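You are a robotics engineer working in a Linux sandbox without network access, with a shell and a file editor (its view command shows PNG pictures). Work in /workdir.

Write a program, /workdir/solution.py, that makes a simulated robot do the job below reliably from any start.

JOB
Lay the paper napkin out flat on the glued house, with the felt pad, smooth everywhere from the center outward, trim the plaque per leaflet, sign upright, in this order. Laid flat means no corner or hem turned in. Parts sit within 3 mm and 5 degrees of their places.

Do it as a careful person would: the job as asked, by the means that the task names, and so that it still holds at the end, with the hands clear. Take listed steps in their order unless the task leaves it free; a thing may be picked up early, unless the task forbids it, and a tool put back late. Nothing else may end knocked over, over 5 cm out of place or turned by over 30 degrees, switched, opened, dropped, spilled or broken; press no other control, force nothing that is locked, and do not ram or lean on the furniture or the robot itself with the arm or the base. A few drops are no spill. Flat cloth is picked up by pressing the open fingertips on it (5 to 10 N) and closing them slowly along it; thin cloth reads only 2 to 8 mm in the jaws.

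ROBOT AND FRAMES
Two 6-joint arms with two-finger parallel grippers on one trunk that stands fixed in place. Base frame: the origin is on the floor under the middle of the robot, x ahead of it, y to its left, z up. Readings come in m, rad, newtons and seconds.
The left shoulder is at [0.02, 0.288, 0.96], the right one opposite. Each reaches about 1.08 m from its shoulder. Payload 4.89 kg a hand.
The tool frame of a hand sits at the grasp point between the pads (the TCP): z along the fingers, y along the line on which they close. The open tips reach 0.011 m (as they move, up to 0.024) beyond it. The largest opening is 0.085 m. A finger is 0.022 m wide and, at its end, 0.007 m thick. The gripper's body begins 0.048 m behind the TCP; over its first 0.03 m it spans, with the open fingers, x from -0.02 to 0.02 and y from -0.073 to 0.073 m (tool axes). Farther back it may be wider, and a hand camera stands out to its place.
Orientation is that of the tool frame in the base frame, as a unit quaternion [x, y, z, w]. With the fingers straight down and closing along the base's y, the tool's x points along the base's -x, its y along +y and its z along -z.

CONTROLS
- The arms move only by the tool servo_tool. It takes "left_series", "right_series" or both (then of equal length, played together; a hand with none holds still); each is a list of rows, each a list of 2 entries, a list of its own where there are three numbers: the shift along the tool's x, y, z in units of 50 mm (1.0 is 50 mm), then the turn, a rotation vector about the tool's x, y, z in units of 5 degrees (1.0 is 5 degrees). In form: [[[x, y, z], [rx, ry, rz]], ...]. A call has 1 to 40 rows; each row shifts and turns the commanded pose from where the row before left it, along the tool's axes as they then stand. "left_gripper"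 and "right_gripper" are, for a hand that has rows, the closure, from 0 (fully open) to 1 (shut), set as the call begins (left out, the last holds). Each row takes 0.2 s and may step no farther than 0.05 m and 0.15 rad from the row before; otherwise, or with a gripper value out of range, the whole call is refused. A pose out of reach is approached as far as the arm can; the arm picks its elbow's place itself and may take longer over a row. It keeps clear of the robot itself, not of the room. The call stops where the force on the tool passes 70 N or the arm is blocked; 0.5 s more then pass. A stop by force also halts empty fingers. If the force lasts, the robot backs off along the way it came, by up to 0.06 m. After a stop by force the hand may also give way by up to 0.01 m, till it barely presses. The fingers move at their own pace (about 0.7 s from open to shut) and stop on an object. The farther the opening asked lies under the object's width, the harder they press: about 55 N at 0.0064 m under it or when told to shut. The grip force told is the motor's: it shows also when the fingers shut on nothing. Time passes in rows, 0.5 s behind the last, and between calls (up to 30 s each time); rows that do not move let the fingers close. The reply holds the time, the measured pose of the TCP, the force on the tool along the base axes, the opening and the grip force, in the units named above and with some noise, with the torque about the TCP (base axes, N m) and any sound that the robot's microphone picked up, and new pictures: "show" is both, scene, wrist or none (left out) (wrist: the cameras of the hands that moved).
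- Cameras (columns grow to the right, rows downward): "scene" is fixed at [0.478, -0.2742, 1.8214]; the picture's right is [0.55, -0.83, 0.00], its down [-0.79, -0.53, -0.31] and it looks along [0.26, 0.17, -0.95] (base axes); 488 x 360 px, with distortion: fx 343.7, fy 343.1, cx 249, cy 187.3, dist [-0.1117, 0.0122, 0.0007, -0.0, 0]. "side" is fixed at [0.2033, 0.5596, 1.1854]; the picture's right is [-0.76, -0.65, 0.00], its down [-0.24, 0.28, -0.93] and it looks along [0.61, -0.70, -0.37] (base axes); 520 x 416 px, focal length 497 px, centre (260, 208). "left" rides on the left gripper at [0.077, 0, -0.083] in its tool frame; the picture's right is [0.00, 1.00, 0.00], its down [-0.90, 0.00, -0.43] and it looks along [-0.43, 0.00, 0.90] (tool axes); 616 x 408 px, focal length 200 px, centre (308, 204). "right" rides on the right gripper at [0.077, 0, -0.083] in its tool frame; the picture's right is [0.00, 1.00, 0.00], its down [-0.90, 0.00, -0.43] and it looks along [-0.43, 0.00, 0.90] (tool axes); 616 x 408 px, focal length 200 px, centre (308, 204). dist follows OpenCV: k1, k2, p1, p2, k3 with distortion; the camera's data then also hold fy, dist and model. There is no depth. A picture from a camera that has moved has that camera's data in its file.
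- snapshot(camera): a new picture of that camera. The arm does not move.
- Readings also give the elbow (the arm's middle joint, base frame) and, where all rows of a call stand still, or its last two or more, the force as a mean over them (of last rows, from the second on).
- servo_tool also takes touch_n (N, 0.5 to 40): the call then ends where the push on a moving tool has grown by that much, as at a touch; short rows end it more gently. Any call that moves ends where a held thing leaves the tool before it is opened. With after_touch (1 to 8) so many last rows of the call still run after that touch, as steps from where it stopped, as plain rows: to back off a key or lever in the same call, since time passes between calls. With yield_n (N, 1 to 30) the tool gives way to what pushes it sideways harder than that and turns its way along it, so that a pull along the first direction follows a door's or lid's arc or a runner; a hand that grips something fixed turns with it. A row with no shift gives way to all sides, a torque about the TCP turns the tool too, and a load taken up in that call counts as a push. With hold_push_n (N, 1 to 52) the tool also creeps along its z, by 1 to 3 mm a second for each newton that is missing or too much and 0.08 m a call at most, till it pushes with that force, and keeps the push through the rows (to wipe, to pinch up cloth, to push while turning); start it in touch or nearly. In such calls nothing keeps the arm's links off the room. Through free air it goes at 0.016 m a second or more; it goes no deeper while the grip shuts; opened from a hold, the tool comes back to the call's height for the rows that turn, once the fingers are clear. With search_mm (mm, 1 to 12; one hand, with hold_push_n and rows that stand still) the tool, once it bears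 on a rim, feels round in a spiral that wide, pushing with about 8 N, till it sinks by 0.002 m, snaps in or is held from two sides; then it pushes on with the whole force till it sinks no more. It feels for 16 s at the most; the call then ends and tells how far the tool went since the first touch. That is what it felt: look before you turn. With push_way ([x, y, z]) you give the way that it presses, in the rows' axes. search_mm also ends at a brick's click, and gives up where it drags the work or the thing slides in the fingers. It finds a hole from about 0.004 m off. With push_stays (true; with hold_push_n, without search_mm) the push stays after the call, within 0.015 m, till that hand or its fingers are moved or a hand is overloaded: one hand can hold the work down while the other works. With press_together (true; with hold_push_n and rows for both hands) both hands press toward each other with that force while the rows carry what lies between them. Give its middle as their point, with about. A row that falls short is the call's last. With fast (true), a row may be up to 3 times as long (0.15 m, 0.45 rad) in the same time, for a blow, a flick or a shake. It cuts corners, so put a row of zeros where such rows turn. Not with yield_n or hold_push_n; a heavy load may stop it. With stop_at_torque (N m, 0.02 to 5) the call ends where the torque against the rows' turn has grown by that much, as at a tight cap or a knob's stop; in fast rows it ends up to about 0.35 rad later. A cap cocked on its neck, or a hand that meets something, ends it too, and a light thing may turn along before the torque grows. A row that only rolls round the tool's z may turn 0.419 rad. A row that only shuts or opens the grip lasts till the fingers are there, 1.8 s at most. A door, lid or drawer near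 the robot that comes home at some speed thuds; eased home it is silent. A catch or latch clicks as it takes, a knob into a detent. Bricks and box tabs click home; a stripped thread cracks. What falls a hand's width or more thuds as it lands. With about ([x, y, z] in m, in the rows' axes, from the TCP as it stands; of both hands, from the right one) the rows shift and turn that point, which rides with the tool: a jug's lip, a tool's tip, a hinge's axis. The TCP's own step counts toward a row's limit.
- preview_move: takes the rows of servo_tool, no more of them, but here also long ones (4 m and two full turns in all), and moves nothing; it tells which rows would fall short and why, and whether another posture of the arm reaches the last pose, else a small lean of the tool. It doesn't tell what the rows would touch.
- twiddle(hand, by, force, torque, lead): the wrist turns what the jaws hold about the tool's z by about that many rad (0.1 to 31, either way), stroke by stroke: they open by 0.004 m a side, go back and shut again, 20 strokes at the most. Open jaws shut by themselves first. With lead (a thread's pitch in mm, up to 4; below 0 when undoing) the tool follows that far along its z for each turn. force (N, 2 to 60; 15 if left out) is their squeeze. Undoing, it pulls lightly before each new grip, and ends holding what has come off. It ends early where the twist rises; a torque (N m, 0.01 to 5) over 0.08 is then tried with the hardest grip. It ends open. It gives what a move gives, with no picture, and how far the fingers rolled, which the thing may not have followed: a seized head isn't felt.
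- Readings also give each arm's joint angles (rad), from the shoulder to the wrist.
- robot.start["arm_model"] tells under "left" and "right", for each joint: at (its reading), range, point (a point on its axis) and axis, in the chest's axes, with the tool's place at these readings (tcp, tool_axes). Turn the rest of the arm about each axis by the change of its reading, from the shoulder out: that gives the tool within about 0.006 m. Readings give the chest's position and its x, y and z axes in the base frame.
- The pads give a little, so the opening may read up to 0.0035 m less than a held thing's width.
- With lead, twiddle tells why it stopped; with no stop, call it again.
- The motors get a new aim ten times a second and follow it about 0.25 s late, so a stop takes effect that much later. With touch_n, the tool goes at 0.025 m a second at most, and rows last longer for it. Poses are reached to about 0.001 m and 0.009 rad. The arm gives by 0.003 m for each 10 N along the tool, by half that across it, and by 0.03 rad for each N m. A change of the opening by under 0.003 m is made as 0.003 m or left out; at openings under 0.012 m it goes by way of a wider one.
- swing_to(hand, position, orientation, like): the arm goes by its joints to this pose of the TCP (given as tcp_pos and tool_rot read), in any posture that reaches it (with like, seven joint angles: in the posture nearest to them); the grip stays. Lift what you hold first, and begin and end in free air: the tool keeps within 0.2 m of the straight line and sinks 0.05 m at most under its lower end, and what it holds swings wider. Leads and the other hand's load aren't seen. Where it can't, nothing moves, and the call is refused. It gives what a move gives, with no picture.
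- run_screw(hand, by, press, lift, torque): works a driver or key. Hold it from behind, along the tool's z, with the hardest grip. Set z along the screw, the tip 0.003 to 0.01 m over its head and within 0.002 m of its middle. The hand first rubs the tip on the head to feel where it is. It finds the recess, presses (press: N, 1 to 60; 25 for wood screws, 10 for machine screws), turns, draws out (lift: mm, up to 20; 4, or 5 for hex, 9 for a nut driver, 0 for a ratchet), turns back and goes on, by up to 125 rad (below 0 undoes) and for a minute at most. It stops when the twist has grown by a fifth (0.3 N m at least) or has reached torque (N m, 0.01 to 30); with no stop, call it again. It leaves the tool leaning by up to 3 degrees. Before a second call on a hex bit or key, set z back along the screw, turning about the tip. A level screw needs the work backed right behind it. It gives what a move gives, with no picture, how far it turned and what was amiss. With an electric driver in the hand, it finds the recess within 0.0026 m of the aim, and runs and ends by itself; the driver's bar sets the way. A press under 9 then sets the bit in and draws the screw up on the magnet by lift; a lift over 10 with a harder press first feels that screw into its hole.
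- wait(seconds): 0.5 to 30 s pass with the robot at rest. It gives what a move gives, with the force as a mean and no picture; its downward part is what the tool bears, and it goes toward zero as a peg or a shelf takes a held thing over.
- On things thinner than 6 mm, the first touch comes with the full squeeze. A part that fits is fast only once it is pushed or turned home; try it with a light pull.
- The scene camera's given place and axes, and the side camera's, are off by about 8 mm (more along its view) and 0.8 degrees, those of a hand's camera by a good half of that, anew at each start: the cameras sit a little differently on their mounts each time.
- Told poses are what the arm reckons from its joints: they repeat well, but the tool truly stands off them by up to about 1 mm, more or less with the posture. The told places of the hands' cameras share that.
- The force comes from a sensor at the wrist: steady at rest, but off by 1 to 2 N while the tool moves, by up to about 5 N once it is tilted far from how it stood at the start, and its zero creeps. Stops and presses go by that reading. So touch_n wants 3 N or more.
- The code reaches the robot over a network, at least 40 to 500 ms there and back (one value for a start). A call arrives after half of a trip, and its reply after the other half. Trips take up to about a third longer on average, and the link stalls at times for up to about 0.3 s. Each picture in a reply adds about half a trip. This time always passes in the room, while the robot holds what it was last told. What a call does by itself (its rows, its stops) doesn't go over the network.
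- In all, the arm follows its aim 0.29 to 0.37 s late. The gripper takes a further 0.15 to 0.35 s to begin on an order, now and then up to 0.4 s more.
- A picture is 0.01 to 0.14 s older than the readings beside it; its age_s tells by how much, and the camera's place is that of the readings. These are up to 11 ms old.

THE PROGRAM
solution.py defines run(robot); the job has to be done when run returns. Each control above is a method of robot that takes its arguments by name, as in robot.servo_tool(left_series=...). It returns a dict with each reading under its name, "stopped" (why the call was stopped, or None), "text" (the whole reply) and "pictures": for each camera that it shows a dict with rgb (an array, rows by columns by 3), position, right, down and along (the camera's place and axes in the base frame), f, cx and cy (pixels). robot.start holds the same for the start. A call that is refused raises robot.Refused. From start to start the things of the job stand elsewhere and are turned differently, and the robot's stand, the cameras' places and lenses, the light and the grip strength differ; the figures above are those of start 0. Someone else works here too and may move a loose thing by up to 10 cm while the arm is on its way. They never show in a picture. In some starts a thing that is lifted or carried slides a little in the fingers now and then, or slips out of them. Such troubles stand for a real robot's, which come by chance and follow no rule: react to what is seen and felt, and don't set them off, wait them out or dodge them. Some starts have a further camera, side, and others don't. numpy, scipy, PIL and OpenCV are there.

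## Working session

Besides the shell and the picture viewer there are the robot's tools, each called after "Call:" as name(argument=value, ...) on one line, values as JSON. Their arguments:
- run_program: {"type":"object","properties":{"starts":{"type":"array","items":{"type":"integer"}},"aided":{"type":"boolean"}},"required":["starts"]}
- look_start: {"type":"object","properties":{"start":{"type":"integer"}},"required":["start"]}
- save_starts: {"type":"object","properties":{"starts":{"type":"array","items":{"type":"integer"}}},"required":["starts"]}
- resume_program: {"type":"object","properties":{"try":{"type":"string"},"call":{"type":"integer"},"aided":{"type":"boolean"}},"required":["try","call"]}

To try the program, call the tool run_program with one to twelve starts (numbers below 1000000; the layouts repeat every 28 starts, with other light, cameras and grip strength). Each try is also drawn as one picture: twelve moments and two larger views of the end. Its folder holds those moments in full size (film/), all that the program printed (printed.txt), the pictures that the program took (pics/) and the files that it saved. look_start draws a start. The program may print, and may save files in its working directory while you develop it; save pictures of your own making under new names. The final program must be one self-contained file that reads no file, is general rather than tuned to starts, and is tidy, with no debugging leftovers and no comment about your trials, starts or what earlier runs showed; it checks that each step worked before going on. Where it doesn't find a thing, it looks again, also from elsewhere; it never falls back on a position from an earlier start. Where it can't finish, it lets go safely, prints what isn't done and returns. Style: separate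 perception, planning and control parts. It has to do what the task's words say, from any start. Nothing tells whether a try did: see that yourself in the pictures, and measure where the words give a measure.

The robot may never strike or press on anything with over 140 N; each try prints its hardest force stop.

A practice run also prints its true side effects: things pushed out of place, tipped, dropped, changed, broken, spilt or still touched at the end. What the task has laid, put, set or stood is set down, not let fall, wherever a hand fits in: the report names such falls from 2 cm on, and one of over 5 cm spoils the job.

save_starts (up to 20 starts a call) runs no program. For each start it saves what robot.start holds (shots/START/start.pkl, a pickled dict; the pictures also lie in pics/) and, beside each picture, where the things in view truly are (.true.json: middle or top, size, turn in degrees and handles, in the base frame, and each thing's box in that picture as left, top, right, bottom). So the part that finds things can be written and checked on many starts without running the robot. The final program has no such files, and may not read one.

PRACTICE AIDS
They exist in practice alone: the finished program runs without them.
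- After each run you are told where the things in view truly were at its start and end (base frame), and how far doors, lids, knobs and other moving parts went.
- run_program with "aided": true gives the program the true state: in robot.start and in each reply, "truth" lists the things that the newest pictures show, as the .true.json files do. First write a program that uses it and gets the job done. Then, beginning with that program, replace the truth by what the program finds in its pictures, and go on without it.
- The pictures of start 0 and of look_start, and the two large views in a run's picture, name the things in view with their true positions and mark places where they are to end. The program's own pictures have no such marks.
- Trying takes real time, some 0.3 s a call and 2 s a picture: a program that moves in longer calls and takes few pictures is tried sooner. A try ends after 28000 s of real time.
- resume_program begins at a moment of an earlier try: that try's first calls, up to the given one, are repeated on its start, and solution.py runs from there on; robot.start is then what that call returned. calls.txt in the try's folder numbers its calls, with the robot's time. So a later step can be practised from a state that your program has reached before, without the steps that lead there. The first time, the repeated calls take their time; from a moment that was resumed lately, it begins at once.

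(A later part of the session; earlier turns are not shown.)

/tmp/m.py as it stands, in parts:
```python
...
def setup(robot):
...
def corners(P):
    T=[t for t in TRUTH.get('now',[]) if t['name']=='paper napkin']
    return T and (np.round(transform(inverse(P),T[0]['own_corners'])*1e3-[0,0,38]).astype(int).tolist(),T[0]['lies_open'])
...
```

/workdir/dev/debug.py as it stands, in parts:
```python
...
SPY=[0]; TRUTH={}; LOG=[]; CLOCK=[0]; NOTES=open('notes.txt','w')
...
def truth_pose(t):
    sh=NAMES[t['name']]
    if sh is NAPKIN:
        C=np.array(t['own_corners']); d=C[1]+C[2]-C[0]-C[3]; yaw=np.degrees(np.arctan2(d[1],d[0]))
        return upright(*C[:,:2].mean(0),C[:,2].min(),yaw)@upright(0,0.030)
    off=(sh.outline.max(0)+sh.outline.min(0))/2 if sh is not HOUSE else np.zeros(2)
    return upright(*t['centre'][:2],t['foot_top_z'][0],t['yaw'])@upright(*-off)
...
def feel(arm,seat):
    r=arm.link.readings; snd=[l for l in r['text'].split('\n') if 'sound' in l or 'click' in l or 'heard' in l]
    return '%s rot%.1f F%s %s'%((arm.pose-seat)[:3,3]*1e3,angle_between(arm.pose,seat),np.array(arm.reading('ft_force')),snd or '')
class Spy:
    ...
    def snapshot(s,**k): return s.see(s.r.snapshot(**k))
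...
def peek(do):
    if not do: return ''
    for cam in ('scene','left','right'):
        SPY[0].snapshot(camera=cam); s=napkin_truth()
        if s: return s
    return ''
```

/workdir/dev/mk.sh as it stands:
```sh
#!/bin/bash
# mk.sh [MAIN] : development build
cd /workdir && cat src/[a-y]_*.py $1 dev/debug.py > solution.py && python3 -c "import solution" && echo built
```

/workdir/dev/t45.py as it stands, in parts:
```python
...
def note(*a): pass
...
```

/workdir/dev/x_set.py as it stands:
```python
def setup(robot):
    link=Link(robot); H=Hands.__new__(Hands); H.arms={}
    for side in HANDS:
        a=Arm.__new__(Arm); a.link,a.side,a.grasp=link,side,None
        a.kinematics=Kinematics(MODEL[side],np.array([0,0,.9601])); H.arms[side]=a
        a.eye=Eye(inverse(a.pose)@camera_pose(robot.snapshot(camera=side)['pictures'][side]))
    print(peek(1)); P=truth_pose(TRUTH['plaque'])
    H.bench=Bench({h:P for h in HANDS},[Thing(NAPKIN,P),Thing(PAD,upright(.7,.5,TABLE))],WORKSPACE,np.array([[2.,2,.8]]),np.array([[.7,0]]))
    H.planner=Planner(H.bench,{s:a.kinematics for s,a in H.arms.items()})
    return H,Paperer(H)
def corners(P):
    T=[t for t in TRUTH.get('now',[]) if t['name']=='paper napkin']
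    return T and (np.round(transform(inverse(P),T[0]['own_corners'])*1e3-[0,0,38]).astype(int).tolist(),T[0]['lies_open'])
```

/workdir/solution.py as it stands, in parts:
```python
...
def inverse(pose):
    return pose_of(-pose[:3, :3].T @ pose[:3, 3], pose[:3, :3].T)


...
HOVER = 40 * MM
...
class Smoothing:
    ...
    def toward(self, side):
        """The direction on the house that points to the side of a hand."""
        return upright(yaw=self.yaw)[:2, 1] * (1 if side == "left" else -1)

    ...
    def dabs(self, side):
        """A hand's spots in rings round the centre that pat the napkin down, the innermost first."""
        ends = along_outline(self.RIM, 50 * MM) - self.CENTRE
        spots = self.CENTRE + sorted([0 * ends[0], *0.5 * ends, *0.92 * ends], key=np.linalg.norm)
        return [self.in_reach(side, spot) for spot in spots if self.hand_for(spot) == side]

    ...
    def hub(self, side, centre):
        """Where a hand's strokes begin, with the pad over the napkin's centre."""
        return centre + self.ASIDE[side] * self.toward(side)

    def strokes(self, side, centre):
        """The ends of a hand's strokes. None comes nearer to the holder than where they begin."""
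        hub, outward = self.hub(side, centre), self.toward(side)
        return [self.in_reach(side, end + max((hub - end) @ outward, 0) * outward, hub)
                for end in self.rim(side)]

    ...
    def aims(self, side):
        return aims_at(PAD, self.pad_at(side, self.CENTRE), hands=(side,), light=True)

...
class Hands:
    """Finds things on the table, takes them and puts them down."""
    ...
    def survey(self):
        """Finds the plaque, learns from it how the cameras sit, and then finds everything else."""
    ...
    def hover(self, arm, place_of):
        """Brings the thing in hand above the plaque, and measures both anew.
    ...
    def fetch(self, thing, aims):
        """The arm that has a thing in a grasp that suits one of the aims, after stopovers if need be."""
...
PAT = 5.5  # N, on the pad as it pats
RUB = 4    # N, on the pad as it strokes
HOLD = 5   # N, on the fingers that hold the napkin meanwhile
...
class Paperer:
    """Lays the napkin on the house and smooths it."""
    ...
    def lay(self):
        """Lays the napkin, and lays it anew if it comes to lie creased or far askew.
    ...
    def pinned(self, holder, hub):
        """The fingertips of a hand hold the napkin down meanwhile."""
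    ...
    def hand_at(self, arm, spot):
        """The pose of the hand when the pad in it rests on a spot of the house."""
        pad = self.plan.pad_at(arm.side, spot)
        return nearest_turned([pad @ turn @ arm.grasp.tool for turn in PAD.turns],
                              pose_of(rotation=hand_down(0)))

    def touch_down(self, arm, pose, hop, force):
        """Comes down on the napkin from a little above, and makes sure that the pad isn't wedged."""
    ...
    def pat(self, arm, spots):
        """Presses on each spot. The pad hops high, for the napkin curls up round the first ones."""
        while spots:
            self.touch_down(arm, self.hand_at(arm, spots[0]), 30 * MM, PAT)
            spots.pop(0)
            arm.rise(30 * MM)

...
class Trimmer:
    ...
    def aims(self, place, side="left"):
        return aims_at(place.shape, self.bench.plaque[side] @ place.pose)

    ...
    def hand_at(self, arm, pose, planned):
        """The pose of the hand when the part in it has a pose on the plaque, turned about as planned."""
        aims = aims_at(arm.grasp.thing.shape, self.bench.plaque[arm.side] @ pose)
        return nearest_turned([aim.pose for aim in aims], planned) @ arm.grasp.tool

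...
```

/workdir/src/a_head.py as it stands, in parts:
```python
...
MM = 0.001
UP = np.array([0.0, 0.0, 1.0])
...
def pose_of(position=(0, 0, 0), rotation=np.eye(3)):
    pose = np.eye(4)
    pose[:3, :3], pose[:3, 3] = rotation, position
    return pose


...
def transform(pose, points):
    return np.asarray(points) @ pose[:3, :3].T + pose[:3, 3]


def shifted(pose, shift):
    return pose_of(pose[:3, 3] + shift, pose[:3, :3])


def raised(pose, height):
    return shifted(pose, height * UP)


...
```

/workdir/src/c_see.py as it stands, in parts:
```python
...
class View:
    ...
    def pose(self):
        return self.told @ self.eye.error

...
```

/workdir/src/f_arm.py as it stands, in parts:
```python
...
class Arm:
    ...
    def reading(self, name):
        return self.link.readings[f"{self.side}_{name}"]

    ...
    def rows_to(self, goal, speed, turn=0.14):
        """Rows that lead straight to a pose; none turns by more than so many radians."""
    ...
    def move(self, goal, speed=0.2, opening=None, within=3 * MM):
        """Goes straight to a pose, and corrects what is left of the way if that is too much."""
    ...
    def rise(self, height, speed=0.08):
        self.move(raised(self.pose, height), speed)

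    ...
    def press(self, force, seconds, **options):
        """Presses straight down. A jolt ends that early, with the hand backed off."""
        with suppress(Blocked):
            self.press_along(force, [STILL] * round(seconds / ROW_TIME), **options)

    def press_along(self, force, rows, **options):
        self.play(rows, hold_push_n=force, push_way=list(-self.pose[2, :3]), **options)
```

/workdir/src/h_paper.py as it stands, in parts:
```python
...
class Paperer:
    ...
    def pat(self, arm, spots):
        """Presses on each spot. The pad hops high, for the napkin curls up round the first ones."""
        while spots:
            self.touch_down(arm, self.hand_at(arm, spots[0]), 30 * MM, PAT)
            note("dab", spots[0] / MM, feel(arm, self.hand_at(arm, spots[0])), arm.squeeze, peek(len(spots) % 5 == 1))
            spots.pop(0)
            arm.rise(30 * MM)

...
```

View /workdir/v/a.png

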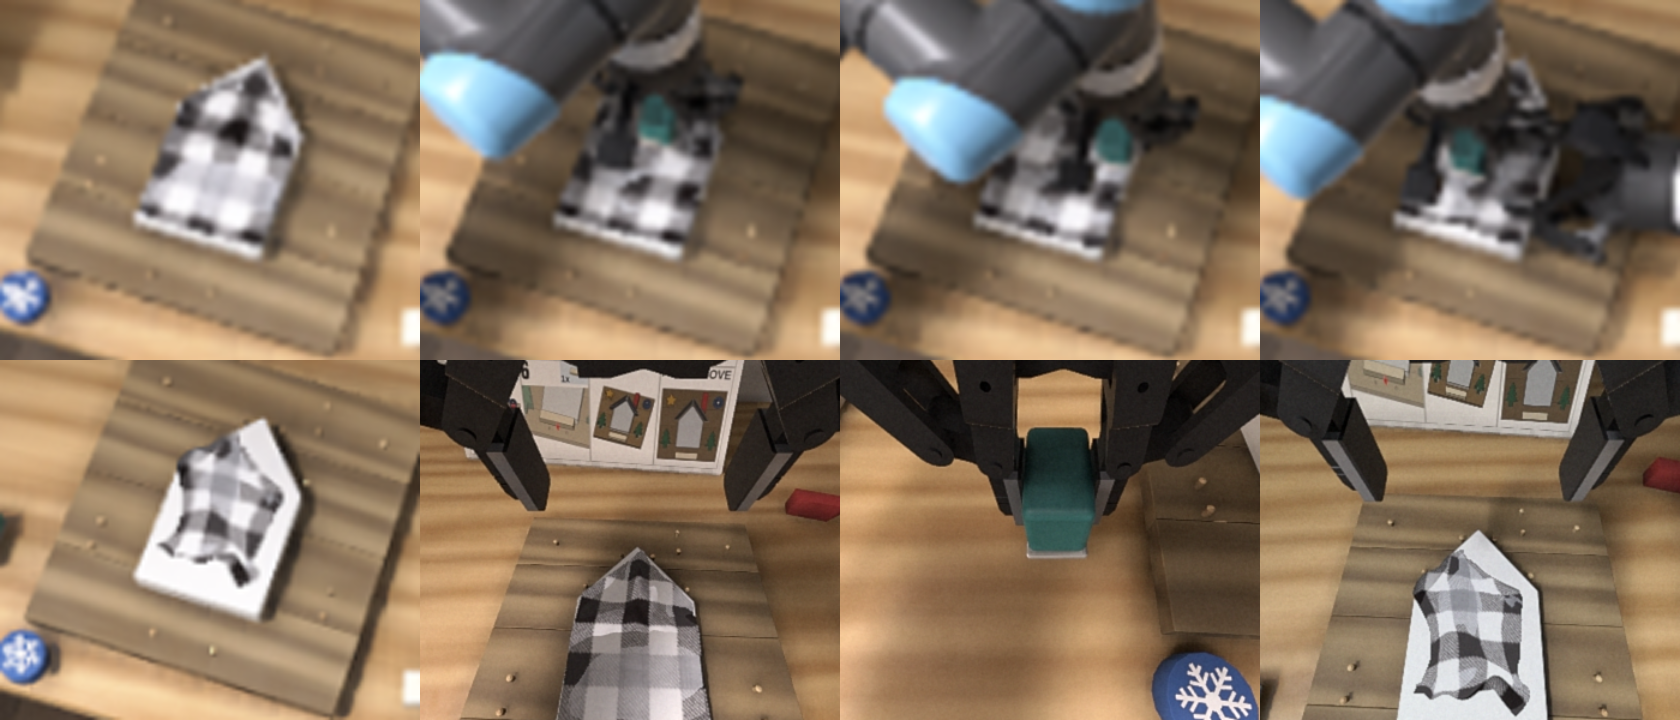

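```bash
cd /workdir; cat > dev/x_12.py <<'E'
def run(robot):
    for cam in ('scene','side','left','right'):
        try: r=robot.snapshot(camera=cam)
        except Exception as e: continue
        cv2.imwrite('a_%s.png'%cam,r['pictures'][cam]['rgb'][...,::-1])
    s=robot.start
    print(s['clock'],s['left_tcp_pos'],s['left_ft_force'],s['left_width'],s['left_finger_force'],s['right_tcp_pos'],s['right_ft_force'],s.get('stopped'))
    print(peek(1)); print(corners(truth_pose(TRUTH['plaque'])))
E
cat dev/model.py dev/x_set.py dev/x_12.py > /tmp/m.py; dev/mk.sh /tmp/m.py
```

```text
built
```

Call:
resume_program(try="108_start252", call=239, aided=true)

```text
start 252: the program ran to its end; ended at 504 s after 5 calls; force stops 0; side effects: ply is still touched; picture: runs/109_start252/film.png
truly, at the start (base frame, m): paper napkin middle [0.732, 0.122, 0.741], its own corners [[0.664, 0.176, 0.74], [0.664, 0.068, 0.74], [0.772, 0.068, 0.74], [0.772, 0.176, 0.741]], 100% lying open; glued house top [0.809, -0.078, 0.778], turned -92.0 degrees; felt pad middle [0.817, 0.26, 0.759], turned 142.0 degrees; plaque middle [0.821, -0.078, 0.759], turned -92.0 degrees; roof slat middle [0.624, -0.313, 0.756], turned -74.0 degrees; roof slat middle [0.675, -0.582, 0.756], turned -158.0 degrees; chimney middle [0.959, -0.334, 0.755], turned -16.0 degrees; flat tree middle [0.78, -0.322, 0.753], turned -85.0 degrees; flat tree middle [0.745, -0.435, 0.753], turned 5.0 degrees; star middle [0.889, -0.495, 0.75], turned -143.0 degrees; snowflake disc middle [0.628, 0.052, 0.75], turned 174.0 degrees; noel sign middle [0.696, -0.305, 0.75], turned 103.0 degrees
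truly, at the end (base frame, m): paper napkin middle [0.783, -0.072, 0.78], its own corners [[0.736, -0.029, 0.78], [0.722, -0.115, 0.78], [0.814, -0.117, 0.784], [0.813, -0.024, 0.792]], 67% lying open; glued house top [0.78, -0.078, 0.778], turned -92.0 degrees; felt pad middle [0.825, -0.051, 0.81], turned 179.0 degrees; plaque middle [0.792, -0.079, 0.759], turned -92.0 degrees; roof slat middle [0.624, -0.313, 0.756], turned -74.0 degrees; roof slat middle [0.675, -0.582, 0.756], turned -158.0 degrees; chimney middle [0.959, -0.334, 0.755], turned -16.0 degrees; flat tree middle [0.78, -0.322, 0.753], turned -85.0 degrees; flat tree middle [0.745, -0.435, 0.753], turned 5.0 degrees; star middle [0.889, -0.495, 0.75], turned -143.0 degrees; snowflake disc middle [0.628, 0.052, 0.75], turned 174.0 degrees; noel sign middle [0.696, -0.305, 0.75], turned 103.0 degrees; leaflet middle [1.157, -0.02, 0.873], turned -96.0 degrees; gold tree middle [0.677, 0.307, 0.772], turned -180.0 degrees
501.0 [0.8256, -0.0511, 0.8185] [1.2, 0.1, -1.4] 0.0279 2.2 [0.7734, -0.1244, 0.7979] [1.3, -2.9, 4.4] None
nap d[-5.9  9. ] rot-2 L[-21 -16 -15 -30] z[ 2  2  6 14] top14 open0.67
([[-48, -58, 2], [38, -69, 2], [37, 23, 6], [-56, 19, 14]], 0.67)
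```

```bash
cd /workdir; ls -la --time-style=full-iso runs/109_start252 | head; python3 - <<'E'
import cv2,numpy as np
d='/workdir/runs/109_start252/'
ims=[cv2.resize(cv2.imread(d+'a_%s.png'%c),(800,560),interpolation=cv2.INTER_CUBIC) for c in ('scene','side','left','right')]
cv2.imwrite('v/a.png',np.vstack([np.hstack(ims[:2]),np.hstack(ims[2:])]))
E
```

```text
total 3108
drwxr-xr-x   4 agent agent    4096 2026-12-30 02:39:38.483104041 +0000 .
drwxr-xr-x 408 agent agent   16384 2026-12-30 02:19:19.987045789 +0000 ..
-rw-r--r--   1 agent agent  366952 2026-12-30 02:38:11.139099865 +0000 a_left.png
-rw-r--r--   1 agent agent  392181 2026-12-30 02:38:13.959100000 +0000 a_right.png
-rw-r--r--   1 agent agent  295146 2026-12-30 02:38:05.447099593 +0000 a_scene.png
-rw-r--r--   1 agent agent  368050 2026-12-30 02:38:08.207099725 +0000 a_side.png
-rw-r--r--   1 agent agent    5388 1970-01-01 00:00:00.000000000 +0000 calls.txt
drwxr-xr-x   2 agent agent    4096 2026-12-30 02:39:38.479104040 +0000 film
-rw-r--r--   1 agent agent 1571264 1970-01-01 00:00:00.000000000 +0000 film.png
```

View /workdir/v/a.png

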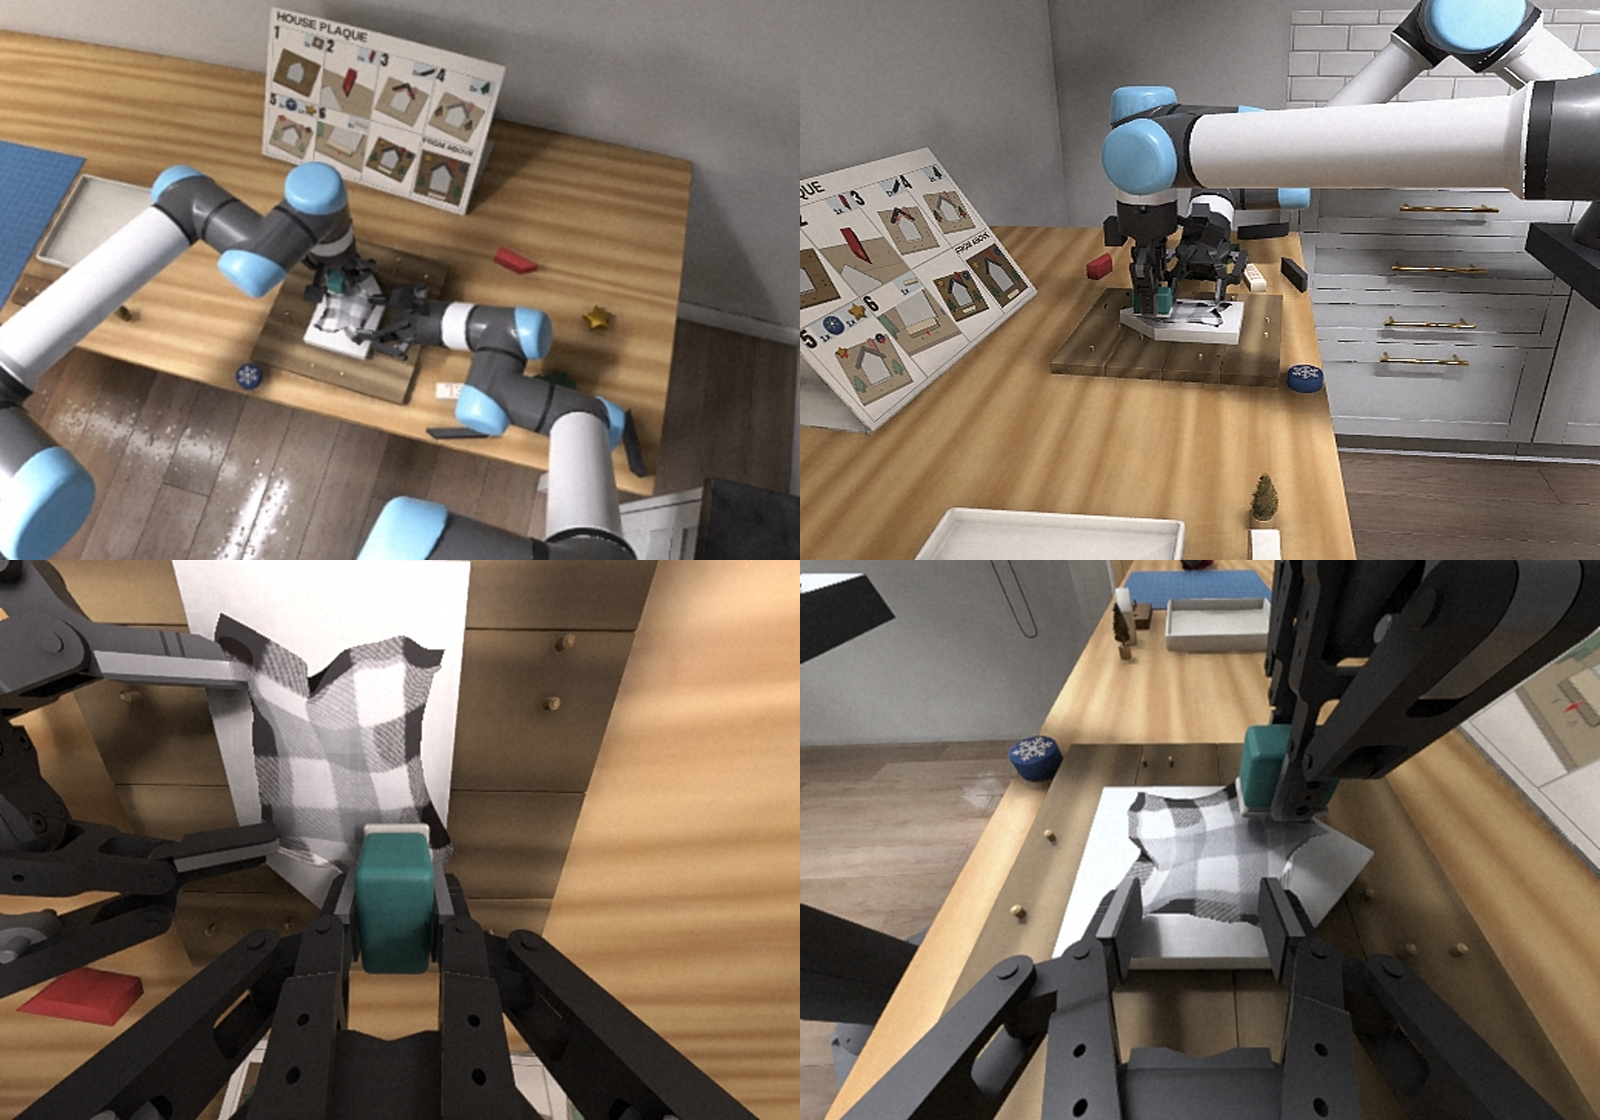

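```bash
cd /workdir; for r in $(grep -l 'stroke.*nap d' runs/*/notes.txt | tail -40); do echo -n "$(basename $(dirname $r)) "; done; echo; for r in $(grep -l 'stroke.*nap d' runs/*/notes.txt | tail -5); do echo == $r; grep -E 'stroke|dab.*nap|half|^ *[0-9]+ p[0-9]+     ' $r | sed -E 's/  +/ /g; s/\[ /[/g; s/ p[0-9]+//' | cut -c1-130 | tail -42; done | head -150; head -12 dev/x_dab.py dev/x_dab2.py dev/x_spread.py dev/x_tilt.py | cut -c1-220
```

```text
080_start2 080_start21 080_start7 080_start9 082_start112 082_start113 082_start114 082_start115 082_start116 082_start117 082_start118 082_start119 082_start120 082_start121 082_start122 082_start123 083_start142 083_start145 083_start146 083_start147 083_start149 083_start150 083_start161 083_start170 083_start175 083_start177 083_start178 083_start189 088_start119 088_start121 088_start122 088_start124 088_start125 088_start128 088_start129 088_start130 088_start131 088_start132 088_start133 088_start134 
== runs/088_start130/notes.txt
 235 dab [0. -12.] [0.2 -0.2 -0.5] rot0.4 F[0.3 1. 4.8] 1.8 nap d[1.2 -3. ] rot0 L[0 -5 -9 1] z[7 0 9 12] top15 open1.0
 276 dab [10.8 15. ] [0.8 -0. -0.5] rot0.2 F[-0.3 0.4 4.7] 2.1 nap d[1.2 -3. ] rot0 L[0 -5 -7 1] z[3 0 5 7] top12 open1.0
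 320 dab [0. 27.] [1. -0.4 -0.8] rot0.4 F[-0.4 1.3 5.2] 2.4 nap d[1.7 -3. ] rot0 L[0 -5 -9 1] z[2 0 5 10] top10 open1.0
 370 dab [19.8 37.7] [0.5 -0.6 -0.7] rot0.4 F[-0.1 1.1 5.2] 2.4 nap d[1.8 -3.2] rot1 L[0 -5 -8 0] z[1 0 0 8] top8 open1.0
 419 dab [0. 59.8] [0.5 0.2 -0.7] rot0.3 F[0.3 1. 4.1] 1.8 nap d[1.8 -3.2] rot1 L[0 -5 -8 0] z[0 0 1 4] top4 open1.0
 452 [0.7 -2.3 -0.3] rot0.3 F[0.2 -2.1 3.7] 1.9
 455 stroke [-43. -11.7] nap d[2. -3.4] rot1 L[0 -5 -9 -1] z[0 0 3 3] top4 open1.0
 466 [1.2 -2.4 -0.3] rot0.6 F[1.8 -1.7 3.3] 1.6
 469 stroke [-43. -41.3] 
 479 [0.1 -1.4 -0.5] rot0.4 F[-1. -1.6 4.2] 2.4
 482 stroke [-43. 18.] nap d[2.2 -3.4] rot1 L[0 -5 -10 -3] z[2 0 3 3] top3 open1.0
 494 [0.3 -2.1 -0.7] rot0.3 F[3.4 -2.1 4.3] 1.9
 495 stroke [-43. -71.] 
 506 [-1. -2. -0.7] rot0.2 F[-2.1 -1.3 3.4] 1.9
 509 stroke [-28.7 34. ] nap d[2. -3.4] rot1 L[-1 -5 -10 -3] z[2 0 3 3] top3 open1.0
 520 [1.6 -0.5 -0.5] rot0.5 F[3.3 -0.2 3.5] 2.3
 523 stroke [-14.3 -71. ] 
 534 [-0.2 -0.5 -0.6] rot0.4 F[-2.7 0.5 4.9] 1.6
 535 stroke [-14.3 50. ] nap d[2.2 -3.4] rot1 L[-1 -5 -11 -3] z[4 0 3 2] top4 open1.0
 558 half nap d[2.4 -3.7] rot1 L[-1 -4 -11 -3] z[3 2 2 2] top3 open1.0
 640 [-0.6 0.9 -0.5] rot0.2 F[0.5 1.8 3.6] 2.4
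 642 stroke [43. -11.7] 
 651 [1.1 0.4 -0.5] rot0.5 F[1.5 1.5 3.2] 2.0
 653 stroke [43. -41.3] nap d[2.2 -3.4] rot1 L[-1 -5 -11 -3] z[2 3 3 3] top3 open1.0
 664 [-0.8 0.6 -0.7] rot0.3 F[-1.4 1.7 5.1] 1.9
 666 stroke [43. 18.] 
 676 [0.8 1.3 -0.5] rot0.5 F[2.2 1.3 4.3] 2.0
 678 stroke [43. -71.] nap d[1.8 -3.7] rot1 L[-1 -5 -12 -2] z[0 2 3 3] top3 open1.0
 689 [0. 0.6 -0.6] rot0.4 F[-1. 0.8 3.6] 2.6
 690 stroke [28.7 34. ] 
 701 [1.3 -0.1 -0.6] rot0.5 F[2.8 -0.2 3.7] 2.0
 702 stroke [14.3 -71. ] nap d[1.7 -3.4] rot1 L[-2 -5 -12 -3] z[0 5 3 3] top5 open1.0
 714 [-1.4 0.2 -0.7] rot0.3 F[-1.6 0.2 3.7] 2.6
 715 stroke [14.3 50. ] 
 727 [0.3 0.1 -0.8] rot0.4 F[-1.7 -0.3 3.7] 2.2
 728 stroke [6. 66.] nap d[1.9 -3.2] rot1 L[-2 -5 -12 -2] z[0 5 5 3] top5 open1.0
 750 half nap d[1.7 -3.4] rot1 L[-2 -5 -12 -3] z[0 4 5 3] top5 open1.0
== runs/088_start131/notes.txt
 223 dab [0. -12.] [0.5 -0. -0.2] rot0.3 F[-1.7 1. 6.4] 1.8 nap d[3.2 -1.8] rot1 L[-1 -3 -10 0] z[4 5 13 15] top15 open1.0
 263 dab [10.8 15. ] [0.6 -0.2 -0.7] rot0.4 F[-0.6 -0.4 5.6] 1.6 nap d[2.7 -0.8] rot1 L[-1 -1 -5 0] z[0 5 4 1] top6 open1.0
 303 dab [0. 27.] [0.4 0.3 -0.6] rot0.2 F[-1.7 0.4 5.3] 1.9 nap d[2.7 -0.8] rot1 L[-1 -1 -5 0] z[0 5 3 0] top6 open1.0
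 345 dab [19.8 37.7] [0.8 0.6 -0.9] rot0.3 F[-1.2 0.6 5.3] 2.0 nap d[2.7 -0.8] rot1 L[-1 -1 -5 0] z[0 5 4 1] top6 open1.0
 386 dab [0. 59.8] [0.3 -0.4 -0.9] rot0.4 F[-0.5 0.3 4.9] 1.4 nap d[2.9 -0.8] rot1 L[-1 -1 -6 0] z[0 5 3 0] top5 open1.0
 415 [0.8 -0.7 -0.6] rot0.4 F[-0.3 -2.4 4.7] 1.9
 416 stroke [-43. -11.7] 
 425 [0.4 -1. -0.7] rot0.5 F[0.6 -1.2 2.9] 1.7
 427 stroke [-43. -41.3] nap d[3.2 -0.8] rot2 L[0 -2 -7 -1] z[0 1 4 1] top4 open1.0
 436 [-0.6 -2.1 -0.6] rot0.6 F[-1.3 -2.4 5.2] 1.8
 438 stroke [-43. 18.] 
 448 [0.3 -0.6 -0.6] rot0.2 F[1.4 -1.6 3.4] 1.7
 449 stroke [-43. -71.] nap d[2.4 -0.8] rot2 L[-3 -2 -7 -1] z[0 6 3 1] top6 open1.0
 459 [0.3 -0.7 -0.7] rot0.1 F[-2.2 -1.2 4. ] 1.6
 461 stroke [-28.7 34. ] 
 470 [1. -0.5 -0.5] rot0.2 F[1.3 -0.6 3. ] 2.1
 473 stroke [-14.3 -71. ] nap d[1.9 -0.8] rot2 L[-5 -2 -7 -1] z[0 7 3 1] top7 open1.0
 483 [0.4 -0.4 -0.8] rot0.2 F[-2.3 -0.3 3.5] 1.5
 484 stroke [-14.3 50. ] 
 495 [-0.4 -1.4 -0.5] rot0.1 F[-2.8 -0.4 4.9] 1.8
 498 stroke [-6. 66.] nap d[1.9 -0.8] rot2 L[-5 -2 -7 -1] z[0 7 3 1] top7 open1.0
 517 half nap d[2. -1.1] rot2 L[-5 -1 -7 -1] z[0 5 3 1] top5 open1.0
 591 [-0.4 0.6 -0.6] rot0.3 F[0.5 3. 3.8] 1.7
 594 stroke [43. -11.7] nap d[2.3 -0.6] rot2 L[-5 -2 -8 -2] z[0 7 3 1] top7 open1.0
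 603 [1.1 1.8 -0.5] rot0.3 F[1.8 2.6 4.9] 1.7
 606 stroke [43. -41.3] 
 615 [0.3 0.9 -0.6] rot0.2 F[-1.8 2.9 5.1] 1.9
 616 stroke [43. 18.] nap d[2.3 -1.1] rot2 L[-5 -1 -8 -1] z[0 3 4 1] top4 open1.0
 627 [1.4 0.5 -0.6] rot0.5 F[2.3 1.8 5.2] 2.1
 628 stroke [43. -71.] 
 638 [-0.6 0.5 -0.4] rot0.3 F[-2.1 2.1 4.5] 1.6
 639 stroke [28.7 34. ] nap d[2.1 -1.3] rot2 L[-5 -2 -9 -1] z[0 3 6 1] top6 open1.0
 649 [1.7 -0.3 -0.7] rot0.5 F[2.8 0.3 4.5] 2.1
 652 stroke [14.3 -71. ] 
 661 [-1.2 1.1 -0.5] rot0.1 F[-2.7 0.6 3.7] 1.9
 663 stroke [14.3 50. ] nap d[2.1 -1.3] rot2 L[-5 -2 -9 -1] z[0 3 5 1] top6 open1.0
 684 half nap d[2.1 -1.3] rot2 L[-5 -2 -9 -1] z[0 3 5 1] top7 open1.0
== runs/088_start132/notes.txt
 185 dab [0. -12.] [0.4 -0.7 -0.5] rot0.5 F[-0.7 0.9 5.8] 2.0 nap d[-0.8 -3.8] rot-1 L[0 0 -7 1] z[2 1 14 14] top20 open1.0
 220 dab [10.8 15. ] [0.6 -0.3 -0.4] rot0.2 F[-1. 0.6 5.5] 1.8 nap d[-0.2 -3. ] rot-1 L[0 1 -4 1] z[2 1 3 5] top9 open1.0
 253 dab [0. 27.] [-0.5 0. 0.2] rot0.5 F[-0.5 0.3 6. ] 1.6 nap d[-0.2 -3. ] rot-1 L[0 1 -4 1] z[3 1 4 7] top7 open1.0
 288 dab [19.8 37.7] [0.5 0.1 -0.1] rot0.3 F[-0.9 0.2 6.2] 1.2 nap d[-0.2 -3. ] rot-1 L[0 1 -4 1] z[0 1 0 6] top7 open1.0
 323 dab [0. 59.8] [0.8 0.1 -0.6] rot0.4 F[0.5 0. 5.5] 1.4 nap d[-0.1 -2.8] rot-0 L[0 0 -5 1] z[4 1 4 8] top8 open1.0
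 348 [-0.8 -1.5 -0.4] rot0.2 F[0.7 -2.3 3. ] 1.1
 351 stroke [-43. -11.7] 
 359 [0.6 -1.4 -0.4] rot0.3 F[1.3 -2.3 3.3] 1.8
 360 stroke [-43. -41.3] nap d[0.5 -4. ] rot1 L[0 -1 -11 -2] z[0 1 3 10] top10 open1.0
 368 [0.5 -0. -0.3] rot0.3 F[-1. -1.5 3.7] 2.0
 370 stroke [-43. 18.] 
 378 [1.4 -0.2 -0.4] rot0.3 F[1.6 -2.4 3.9] 1.6
 380 stroke [-43. -71.] nap d[0.6 -4.8] rot0 L[0 -1 -11 -3] z[0 1 3 6] top6 open1.0
 388 [-0.7 -1. -0.5] rot0.5 F[-1.4 -1.9 5.4] 1.2
 391 stroke [-28.7 34. ] 
 399 [0.7 -0.4 -0.4] rot0.5 F[2.5 -0.6 3.2] 1.4
 401 stroke [-14.3 -71. ] nap d[1.2 -5. ] rot1 L[-3 -1 -11 -3] z[5 1 3 4] top6 open1.0
 410 [0.2 -0.9 -0.4] rot0.4 F[-2. -0.6 4. ] 2.2
 412 stroke [-14.3 50. ] 
 421 [-1.2 -1. -0.6] rot0.6 F[-2.3 -1.3 5.4] 1.7
 423 stroke [-6. 66.] nap d[2.1 -4.8] rot0 L[-3 -1 -14 -4] z[6 1 3 7] top7 open0.99
 440 half nap d[2.1 -4.8] rot0 L[-3 -1 -14 -4] z[6 1 4 7] top7 open1.0
 506 [-0.8 1.6 -0.6] rot0.3 F[0.2 3. 4.7] 1.8
 507 stroke [43. -11.7] nap d[1.4 -4.8] rot0 L[-2 -1 -12 -4] z[0 1 5 5] top6 open1.0
 515 [-0.3 -0. -0.3] rot0.2 F[1.5 1.8 3.3] 2.1
 516 stroke [43. -41.3] 
 525 [-0.2 0.7 -0.6] rot0.1 F[-1.2 2.3 4.4] 1.6
 526 stroke [43. 18.] nap d[1.4 -4.8] rot0 L[-2 -1 -12 -4] z[0 1 4 5] top5 open1.0
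 535 [0.9 1.5 -0.5] rot0.5 F[2.6 1.9 4.5] 1.5
 536 stroke [43. -71.] 
 545 [-0.3 0.1 -0.6] rot0.6 F[-1.4 1.5 3.3] 1.4
 546 stroke [28.7 34. ] nap d[1.4 -4.8] rot0 L[-2 -1 -12 -4] z[0 1 4 5] top5 open1.0
 555 [1.5 -0.3 -0.6] rot0.7 F[2.3 0.6 3. ] 1.5
 557 stroke [14.3 -71. ] 
 566 [-0.2 -0.3 -0.6] rot0.5 F[-2.2 0.9 4.8] 1.5
 567 stroke [14.3 50. ] nap d[1.2 -4.5] rot1 L[-2 0 -12 -4] z[1 2 2 4] top5 open1.0
 586 half nap d[1.7 -4.5] rot1 L[-3 0 -13 -4] z[7 1 2 7] top7 open1.0
== runs/088_start133/notes.txt
 312 dab [-21.5 3. ] [0.5 -0.3 -0.8] rot0.5 F[-1. 1.2 6.4] 1.9 nap d[2.8 -1.7] rot-1 L[0 0 -12 -2] z[1 10 15 1] top15 open1.0
 354 dab [-21.5 -41.5] [0.3 -0.2 -0.7] rot0.5 F[-0.9 0.9 5. ] 2.2 nap d[2.7 -2. ] rot-1 L[0 -1 -13 -2] z[0 8 16 3] top16 open1.0
 394 dab [-39.6 15.6] [0. -0. -0.2] rot0.2 F[-2. 1.7 6.4] 2.2 nap d[1.9 -2.6] rot-2 L[0 -3 -18 -2] z[0 7 8 0] top10 open1.0
 434 dab [0. 59.8] [0. -0.2 -0.4] rot0.3 F[0. -0.2 5.5] 1.5 nap d[1.9 -2.6] rot-2 L[-1 -3 -17 -2] z[0 8 7 2] top10 open1.0
 463 [-0.4 -1.5 -0.4] rot0.3 F[-0.3 -2. 4.3] 1.8
 465 stroke [43. -11.7] 
 473 [-0.9 -1.3 -0.5] rot0.5 F[-1.8 -1.5 3.4] 2.1
 476 stroke [43. -41.3] nap d[2.2 -3. ] rot-2 L[0 -2 -19 -3] z[2 6 6 5] top8 open1.0
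 486 [1.1 -0.5 -0.5] rot0.6 F[1. -1.7 5.1] 2.1
 487 stroke [43. 18.] 
 497 [-0.8 -1.3 -0.6] rot0.3 F[-2.7 -0.8 4.6] 2.0
 500 stroke [43. -71.] nap d[2.5 -2.7] rot-2 L[0 -1 -17 -3] z[3 5 9 5] top9 open1.0
 510 [1.2 -0.4 -0.6] rot0.5 F[1.1 -0.6 2.8] 1.8
 511 stroke [28.7 34. ] 
 521 [-1. -0.7 -0.6] rot0.5 F[-2.6 0.3 3.6] 1.7
 522 stroke [14.3 -71. ] nap d[2.3 -2.5] rot-1 L[0 -2 -17 -3] z[3 3 10 5] top10 open1.0
 532 [0.5 -1.3 -0.6] rot0.5 F[1.3 0.5 3. ] 2.0
 534 stroke [14.3 50. ] 
 544 [0.7 -0.9 -0.6] rot0.6 F[2. 0.4 4.6] 1.6
 546 stroke [6. 66.] nap d[2. -2.8] rot-2 L[0 -3 -19 -3] z[3 5 11 5] top11 open1.0
 567 half nap d[2. -2.8] rot-2 L[0 -3 -19 -3] z[3 3 11 5] top11 open1.0
 624 dab [-39.6 -66.3] [0.7 0.1 -1. ] rot0.3 F[-2.1 -1.2 5.7] 2.3 nap d[2. -2.8] rot-2 L[0 -3 -19 -2] z[0 4 11 6] top11 open1.0
 654 [-0. 1.5 -0.5] rot0.5 F[-0.2 2.5 3.4] 2.4
 656 stroke [-43. -11.7] nap d[2.8 -2.8] rot-2 L[0 -2 -17 -4] z[3 2 6 6] top7 open1.0
 666 [-0.7 2.4 -0.7] rot0.4 F[-1.6 3.5 3.9] 2.1
 669 stroke [-43. -41.3] 
 678 [0.9 1.2 -0.6] rot0.6 F[0. 1.3 3.1] 2.3
 681 stroke [-43. 18.] nap d[2.6 -3. ] rot-2 L[0 -2 -17 -3] z[3 2 6 5] top7 open1.0
 692 [-0.7 1.6 -0.8] rot0.4 F[-2.8 2.2 4.1] 2.0
 695 stroke [-43. -71.] 
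 704 [-0.5 0.3 -0.8] rot0.3 F[1.2 0.6 3.7] 2.5
 707 stroke [-28.7 34. ] nap d[1.6 -2.6] rot-1 L[-3 -4 -17 -3] z[2 7 6 5] top7 open1.0
 717 [-1.4 1.7 -0.7] rot0.4 F[-4. 1. 4.4] 2.1
 719 stroke [-14.3 -71. ] 
 729 [1.6 -0.1 -0.9] rot0.6 F[0.9 0.2 3.3] 2.2
==> dev/x_dab.py <==
VAR={3:dict(lean=16,tips=10,hard=1,N=4),5:dict(lean=0,tips=10,hard=1,N=4),13:dict(lean=16,tips=14,hard=0,N=2.5)}
def dab_try(robot,lean,tips,hard,N):
    link=Link(robot); arm,cam=Arm(link,'left'),Arm(link,'right'); P=truth_pose(TRUTH['plaque']); T=true_of('felt pad')
    cam.move(pose_of((P[0,3]-.02,P[1,3]-0.22,1.0),hand_down(0))); cam.move(pose_of((P[0,3],P[1,3]-0.22,0.88),hand_down(-90,-80)))
    lay_now(arm,P); note('laid',cam.look() and napkin_truth())
    tool=take_pad(arm,T,lean,tips,hard)
    plan=Smoothing(Bench({s:P for s in HANDS},[],None,None))
    arm.move(raised(plan.pad_at('left',plan.CENTRE)@tool,.05),.12)
    for spot in plan.dabs():
        goal=plan.pad_at('left',spot)@tool
        arm.move(raised(goal,.015),.1); arm.move(raised(goal,.003),.05); arm.press(N,1.4); s=tilts(arm,goal); arm.rise(.015)
        note(spot/MM,s,cam.look() and napkin_truth()[4:-8])

==> dev/x_dab2.py <==
def run(robot):
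    H=TrueHands(robot); p=TruePaperer(H); p.inspect(); arm=pad_in_hand(H,p)
    for spot in p.plan.dabs('left')[:6]:
        pose=p.hand_at(arm,spot); arm.move(raised(pose,.02),.1); arm.move(raised(pose,.003),.05); note(spot/MM,'near',nap())
        arm.press(4,1.4); note('   down',feel(arm,pose),nap()); arm.rise(.02); note('   up',nap())
    p.photo()

==> dev/x_spread.py <==
def spread(H,arm,x,y,yaw,a,b,N=4,to=None):
    P=H.bench.plaque['left']
    pose=min((P@on_fingertips(np.array([x*MM,y*MM,HOUSE_TOP]),yaw+k,0,a*MM) for k in(0,180)),key=lambda q:abs(arm.kinematics.roll(q)))
    H.travel(arm,raised(pose,HOVER),a*MM,.15); arm.move(raised(pose,7*MM),.05,within=1*MM); arm.feel_to(raised(pose,-.01),3); arm.press(N,.6)
    note('  down',nap())
    for o in np.linspace(a,b,int((b-a)/4.5)+1)[1:]: arm.press(N,.8,opening=o*MM)
    if to is not None: arm.press_along(N,arm.rows_to(shifted(arm.pose,P[:3,:3]@np.array([*to,0])*MM),.006))
    note('  open',arm.opening,nap()); arm.rise(.004,.004); arm.rise(HOVER,.05); note('spread',x,y,a,b,nap())
def run(robot):
    H=TrueHands(robot); p=TruePaperer(H); p.inspect(); L=H.arms['left']
    spread(H,L,10,5,90,48,78,to=(-8,0)); p.photo()
    spread(H,L,3,-35,90,60,84); p.photo()

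==> dev/x_tilt.py <==
A=[(2,0),(-2,0),(1,0),(-1,0),(4,0),(-4,0),(8,0),(-8,0)]; B=[(0,2),(0,-2),(0,5),(0,-5),(0,10),(0,-10)]
VAR={3:A+B+A+B,5:B+A[::-1]+B+A}
def corners(): return np.array([t for t in TRUTH['now'] if t['name']=='paper napkin'][0]['own_corners'])*1e3
def tilt_try(robot,tilts_):
    link=Link(robot); L=Arm(link,'left'); T=true_of('felt pad'); home=corners().mean(0)[:2]
    tool=take_pad(L,T,0,6,1); z=TABLE+.5*MM; Y=upright(yaw=-90)
    c=corners(); L.move(upright(*home*MM+[.015,0],z+.06)@Y@tool,.12); L.look(); c=corners()
    for rx,ry in tilts_:
        rot=turned(np.radians([rx,ry,0])); lift=abs(rot[2,0])*.025+abs(rot[2,1])*.015
        goal=upright(*c.mean(0)[:2]*MM+[.015,0],z+lift)@Y@pose_of((0,0,0),rot)@tool
        L.move(raised(goal,.02),.1,within=.6*MM); L.move(raised(goal,.003),.05); L.press(4,1.0); dz=(L.pose-goal)[2,3]*1e3; L.rise(.03); L.look(); n=corners()
        note((rx,ry),'z%.1f'%dz,'moved',(n-c).mean(0)[:2]@Y[:2,:2],'max%.0f'%abs(n-c)[:,:2].max(),'z%.0f'%(n[:,2].max()-z*1e3)); c=n
```

```bash
cd /workdir; cat > dev/x_13.py <<'E'
def run(robot):
    H,pp=setup(robot); P=H.bench.plaque['left']; arm=H.arms['left']; R=arm.pose[:3,:3]; z=arm.pose[2,3]-.015
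    def at(s): return pose_of((*transform(P,(s[0]*MM,s[1]*MM,0))[:2],z),R)
    def stroke(a,b,N,v):
        arm.move(raised(at(a),.02),.1); arm.move(raised(at(a),.003),.05); arm.press(N,1.4)
        goal=shifted(arm.pose,(at(b)-arm.pose)[:3,3]*(1-UP)); arm.press_along(N,arm.rows_to(goal,v)); f=np.array(arm.reading('ft_force')); arm.rise(.02)
        cv2.imwrite('s%d_%d.png'%(N,v*1e3),robot.snapshot(camera='right')['pictures']['right']['rgb'][...,::-1])
        print(a,b,N,v,f,arm.opening,arm.squeeze,corners(P) or peek(1),flush=True)
    stroke((-8,-12),(-30,-71),2,.022)
    stroke((-8,-12),(-30,-71),4,.08)
    stroke((-8,-12),(-30,-71),8,.022)
    stroke((-8,-12),(-30,-71),12,.022)
E
cat dev/model.py dev/x_set.py dev/x_13.py > /tmp/m.py; dev/mk.sh /tmp/m.py
```

```text
built
```

Call:
resume_program(try="108_start252", call=239, aided=true)

```text
start 252: the program ran to its end; ended at 554 s after 30 calls; force stops 0; side effects: ply is still touched; picture: runs/110_start252/film.png
truly, at the start (base frame, m): paper napkin middle [0.732, 0.122, 0.741], its own corners [[0.664, 0.176, 0.74], [0.664, 0.068, 0.74], [0.772, 0.068, 0.74], [0.772, 0.176, 0.741]], 100% lying open; glued house top [0.809, -0.078, 0.778], turned -92.0 degrees; felt pad middle [0.817, 0.26, 0.759], turned 142.0 degrees; plaque middle [0.821, -0.078, 0.759], turned -92.0 degrees; roof slat middle [0.624, -0.313, 0.756], turned -74.0 degrees; roof slat middle [0.675, -0.582, 0.756], turned -158.0 degrees; chimney middle [0.959, -0.334, 0.755], turned -16.0 degrees; flat tree middle [0.78, -0.322, 0.753], turned -85.0 degrees; flat tree middle [0.745, -0.435, 0.753], turned 5.0 degrees; star middle [0.889, -0.495, 0.75], turned -143.0 degrees; snowflake disc middle [0.628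, 0.052, 0.75], turned 174.0 degrees; noel sign middle [0.696, -0.305, 0.75], turned 103.0 degrees
truly, at the end (base frame, m): paper napkin middle [0.766, -0.07, 0.779], its own corners [[0.699, -0.034, 0.781], [0.721, -0.115, 0.783], [0.81, -0.109, 0.778], [0.789, -0.043, 0.784]], 55% lying open; glued house top [0.78, -0.078, 0.778], turned -92.0 degrees; felt pad middle [0.723, -0.048, 0.817], turned 179.0 degrees; plaque middle [0.792, -0.079, 0.759], turned -92.0 degrees; roof slat middle [0.624, -0.313, 0.756], turned -74.0 degrees; roof slat middle [0.675, -0.582, 0.756], turned -158.0 degrees; chimney middle [0.959, -0.334, 0.755], turned -16.0 degrees; flat tree middle [0.78, -0.322, 0.753], turned -85.0 degrees; flat tree middle [0.745, -0.435, 0.753], turned 5.0 degrees; star middle [0.889, -0.495, 0.75], turned -143.0 degrees; snowflake disc middle [0.628, 0.052, 0.75], turned 174.0 degrees; noel sign middle [0.696, -0.305, 0.75], turned 103.0 degrees; gold tree middle [0.677, 0.307, 0.772], turned -180.0 degrees; leaflet middle [1.157, -0.02, 0.873], turned -96.0 degrees; tiny house middle [0.677, 0.375, 0.773], turned -84.0 degrees
nap d[-5.9  9. ] rot-2 L[-21 -16 -15 -30] z[ 2  2  6 14] top14 open0.67
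(-8, -12) (-30, -71) 2 0.022 [ 2.5 -0.8  1.9] 0.0279 2.1 ([[-48, -65, 4], [38, -69, 1], [37, 23, 6], [-49, 15, 19]], 0.64)
(-8, -12) (-30, -71) 4 0.08 [ 2.9 -1.1  3.2] 0.0279 2.1 ([[-48, -67, 0], [37, -69, 0], [37, 23, 6], [-48, 14, 20]], 0.64)
(-8, -12) (-30, -71) 8 0.022 [ 4.9 -1.9  7.9] 0.0279 2.6 ([[-45, -71, 0], [37, -69, 0], [37, 23, 6], [-46, 12, 13]], 0.61)
(-8, -12) (-30, -71) 12 0.022 [ 6.3 -3.4 13.1] 0.0279 2.2 ([[-42, -95, 3], [38, -70, 5], [29, 19, 0], [-36, -4, 6]], 0.55)
```

```bash
cd /workdir; cat > dev/x_14.py <<'E'
def shape_now():
    SPY[0].snapshot(camera='right'); T=[t for t in TRUTH.get('now',[]) if t['name']=='paper napkin']
    if not T: SPY[0].snapshot(camera='scene'); T=[t for t in TRUTH.get('now',[]) if t['name']=='paper napkin']
    return T and (np.round(transform(inverse(truth_pose(TRUTH['plaque'])),T[0]['own_corners'])*1e3-[0,0,38]).astype(int).tolist(),T[0]['lies_open'])
def run(robot):
    global PAT,HOLD
    at=np.array(TRUTH['plaque']['centre'][:2])*1e3 if 'plaque' in TRUTH else np.zeros(2)
    H=Hands(robot); H.survey(); p=Paperer(H)
    if not at.any(): at=np.array(TRUTH['plaque']['centre'][:2])*1e3
    key=transform(truth_pose(TRUTH['plaque']),(0,0,0))[:2]*1e3
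    firm=min(min(np.linalg.norm(q-k) for q in (at,key)) for k in np.array([(765,12),(800,-3),(796,5),(777,14),(768,-32),(780,7)]))<1.7
    note('VARIANT',firm,at,key)
    p.lay()
    if firm: PAT,HOLD=9,9
    side='left'; arm=H.fetch(p.pad,p.plan.aims(side)); H.hover(arm,partial(p.hand_at,arm,p.plan.CENTRE))
    note('S laid',shape_now())
    p.pat(arm,p.plan.dabs(side))
    holder,outward=H.arms['right'],p.plan.toward(side); hub=p.plan.hub(side,p.centre)
    arm.move(raised(p.hand_at(arm,p.centre+70*MM*outward),HOVER),.1); note('S patted',shape_now())
    with p.pinned(holder,hub):
        note('S pinned',shape_now())
        for v in ((.022,.07) if firm else (.07,.022)):
            for end in p.plan.strokes(side,p.centre):
                p.touch_down(arm,p.hand_at(arm,hub),15*MM,RUB)
                goal=shifted(arm.pose,(p.hand_at(arm,end)-arm.pose)[:3,3]*(1-UP))
                arm.press_along(RUB,arm.rows_to(goal,v)); f=feel(arm,goal); arm.rise(15*MM)
                note('S',v,end/MM,f,'|',shape_now())
        p.touch_down(arm,p.hand_at(arm,hub+5*MM*outward),15*MM,PAT)
    arm.rise(20*MM); note('S off',shape_now())
E
dev/mk.sh dev/x_14.py; sed -i 's/, peek(len(spots) % 5 == 1))/)/' solution.py; python3 -c "import solution"
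```

```text
built
```

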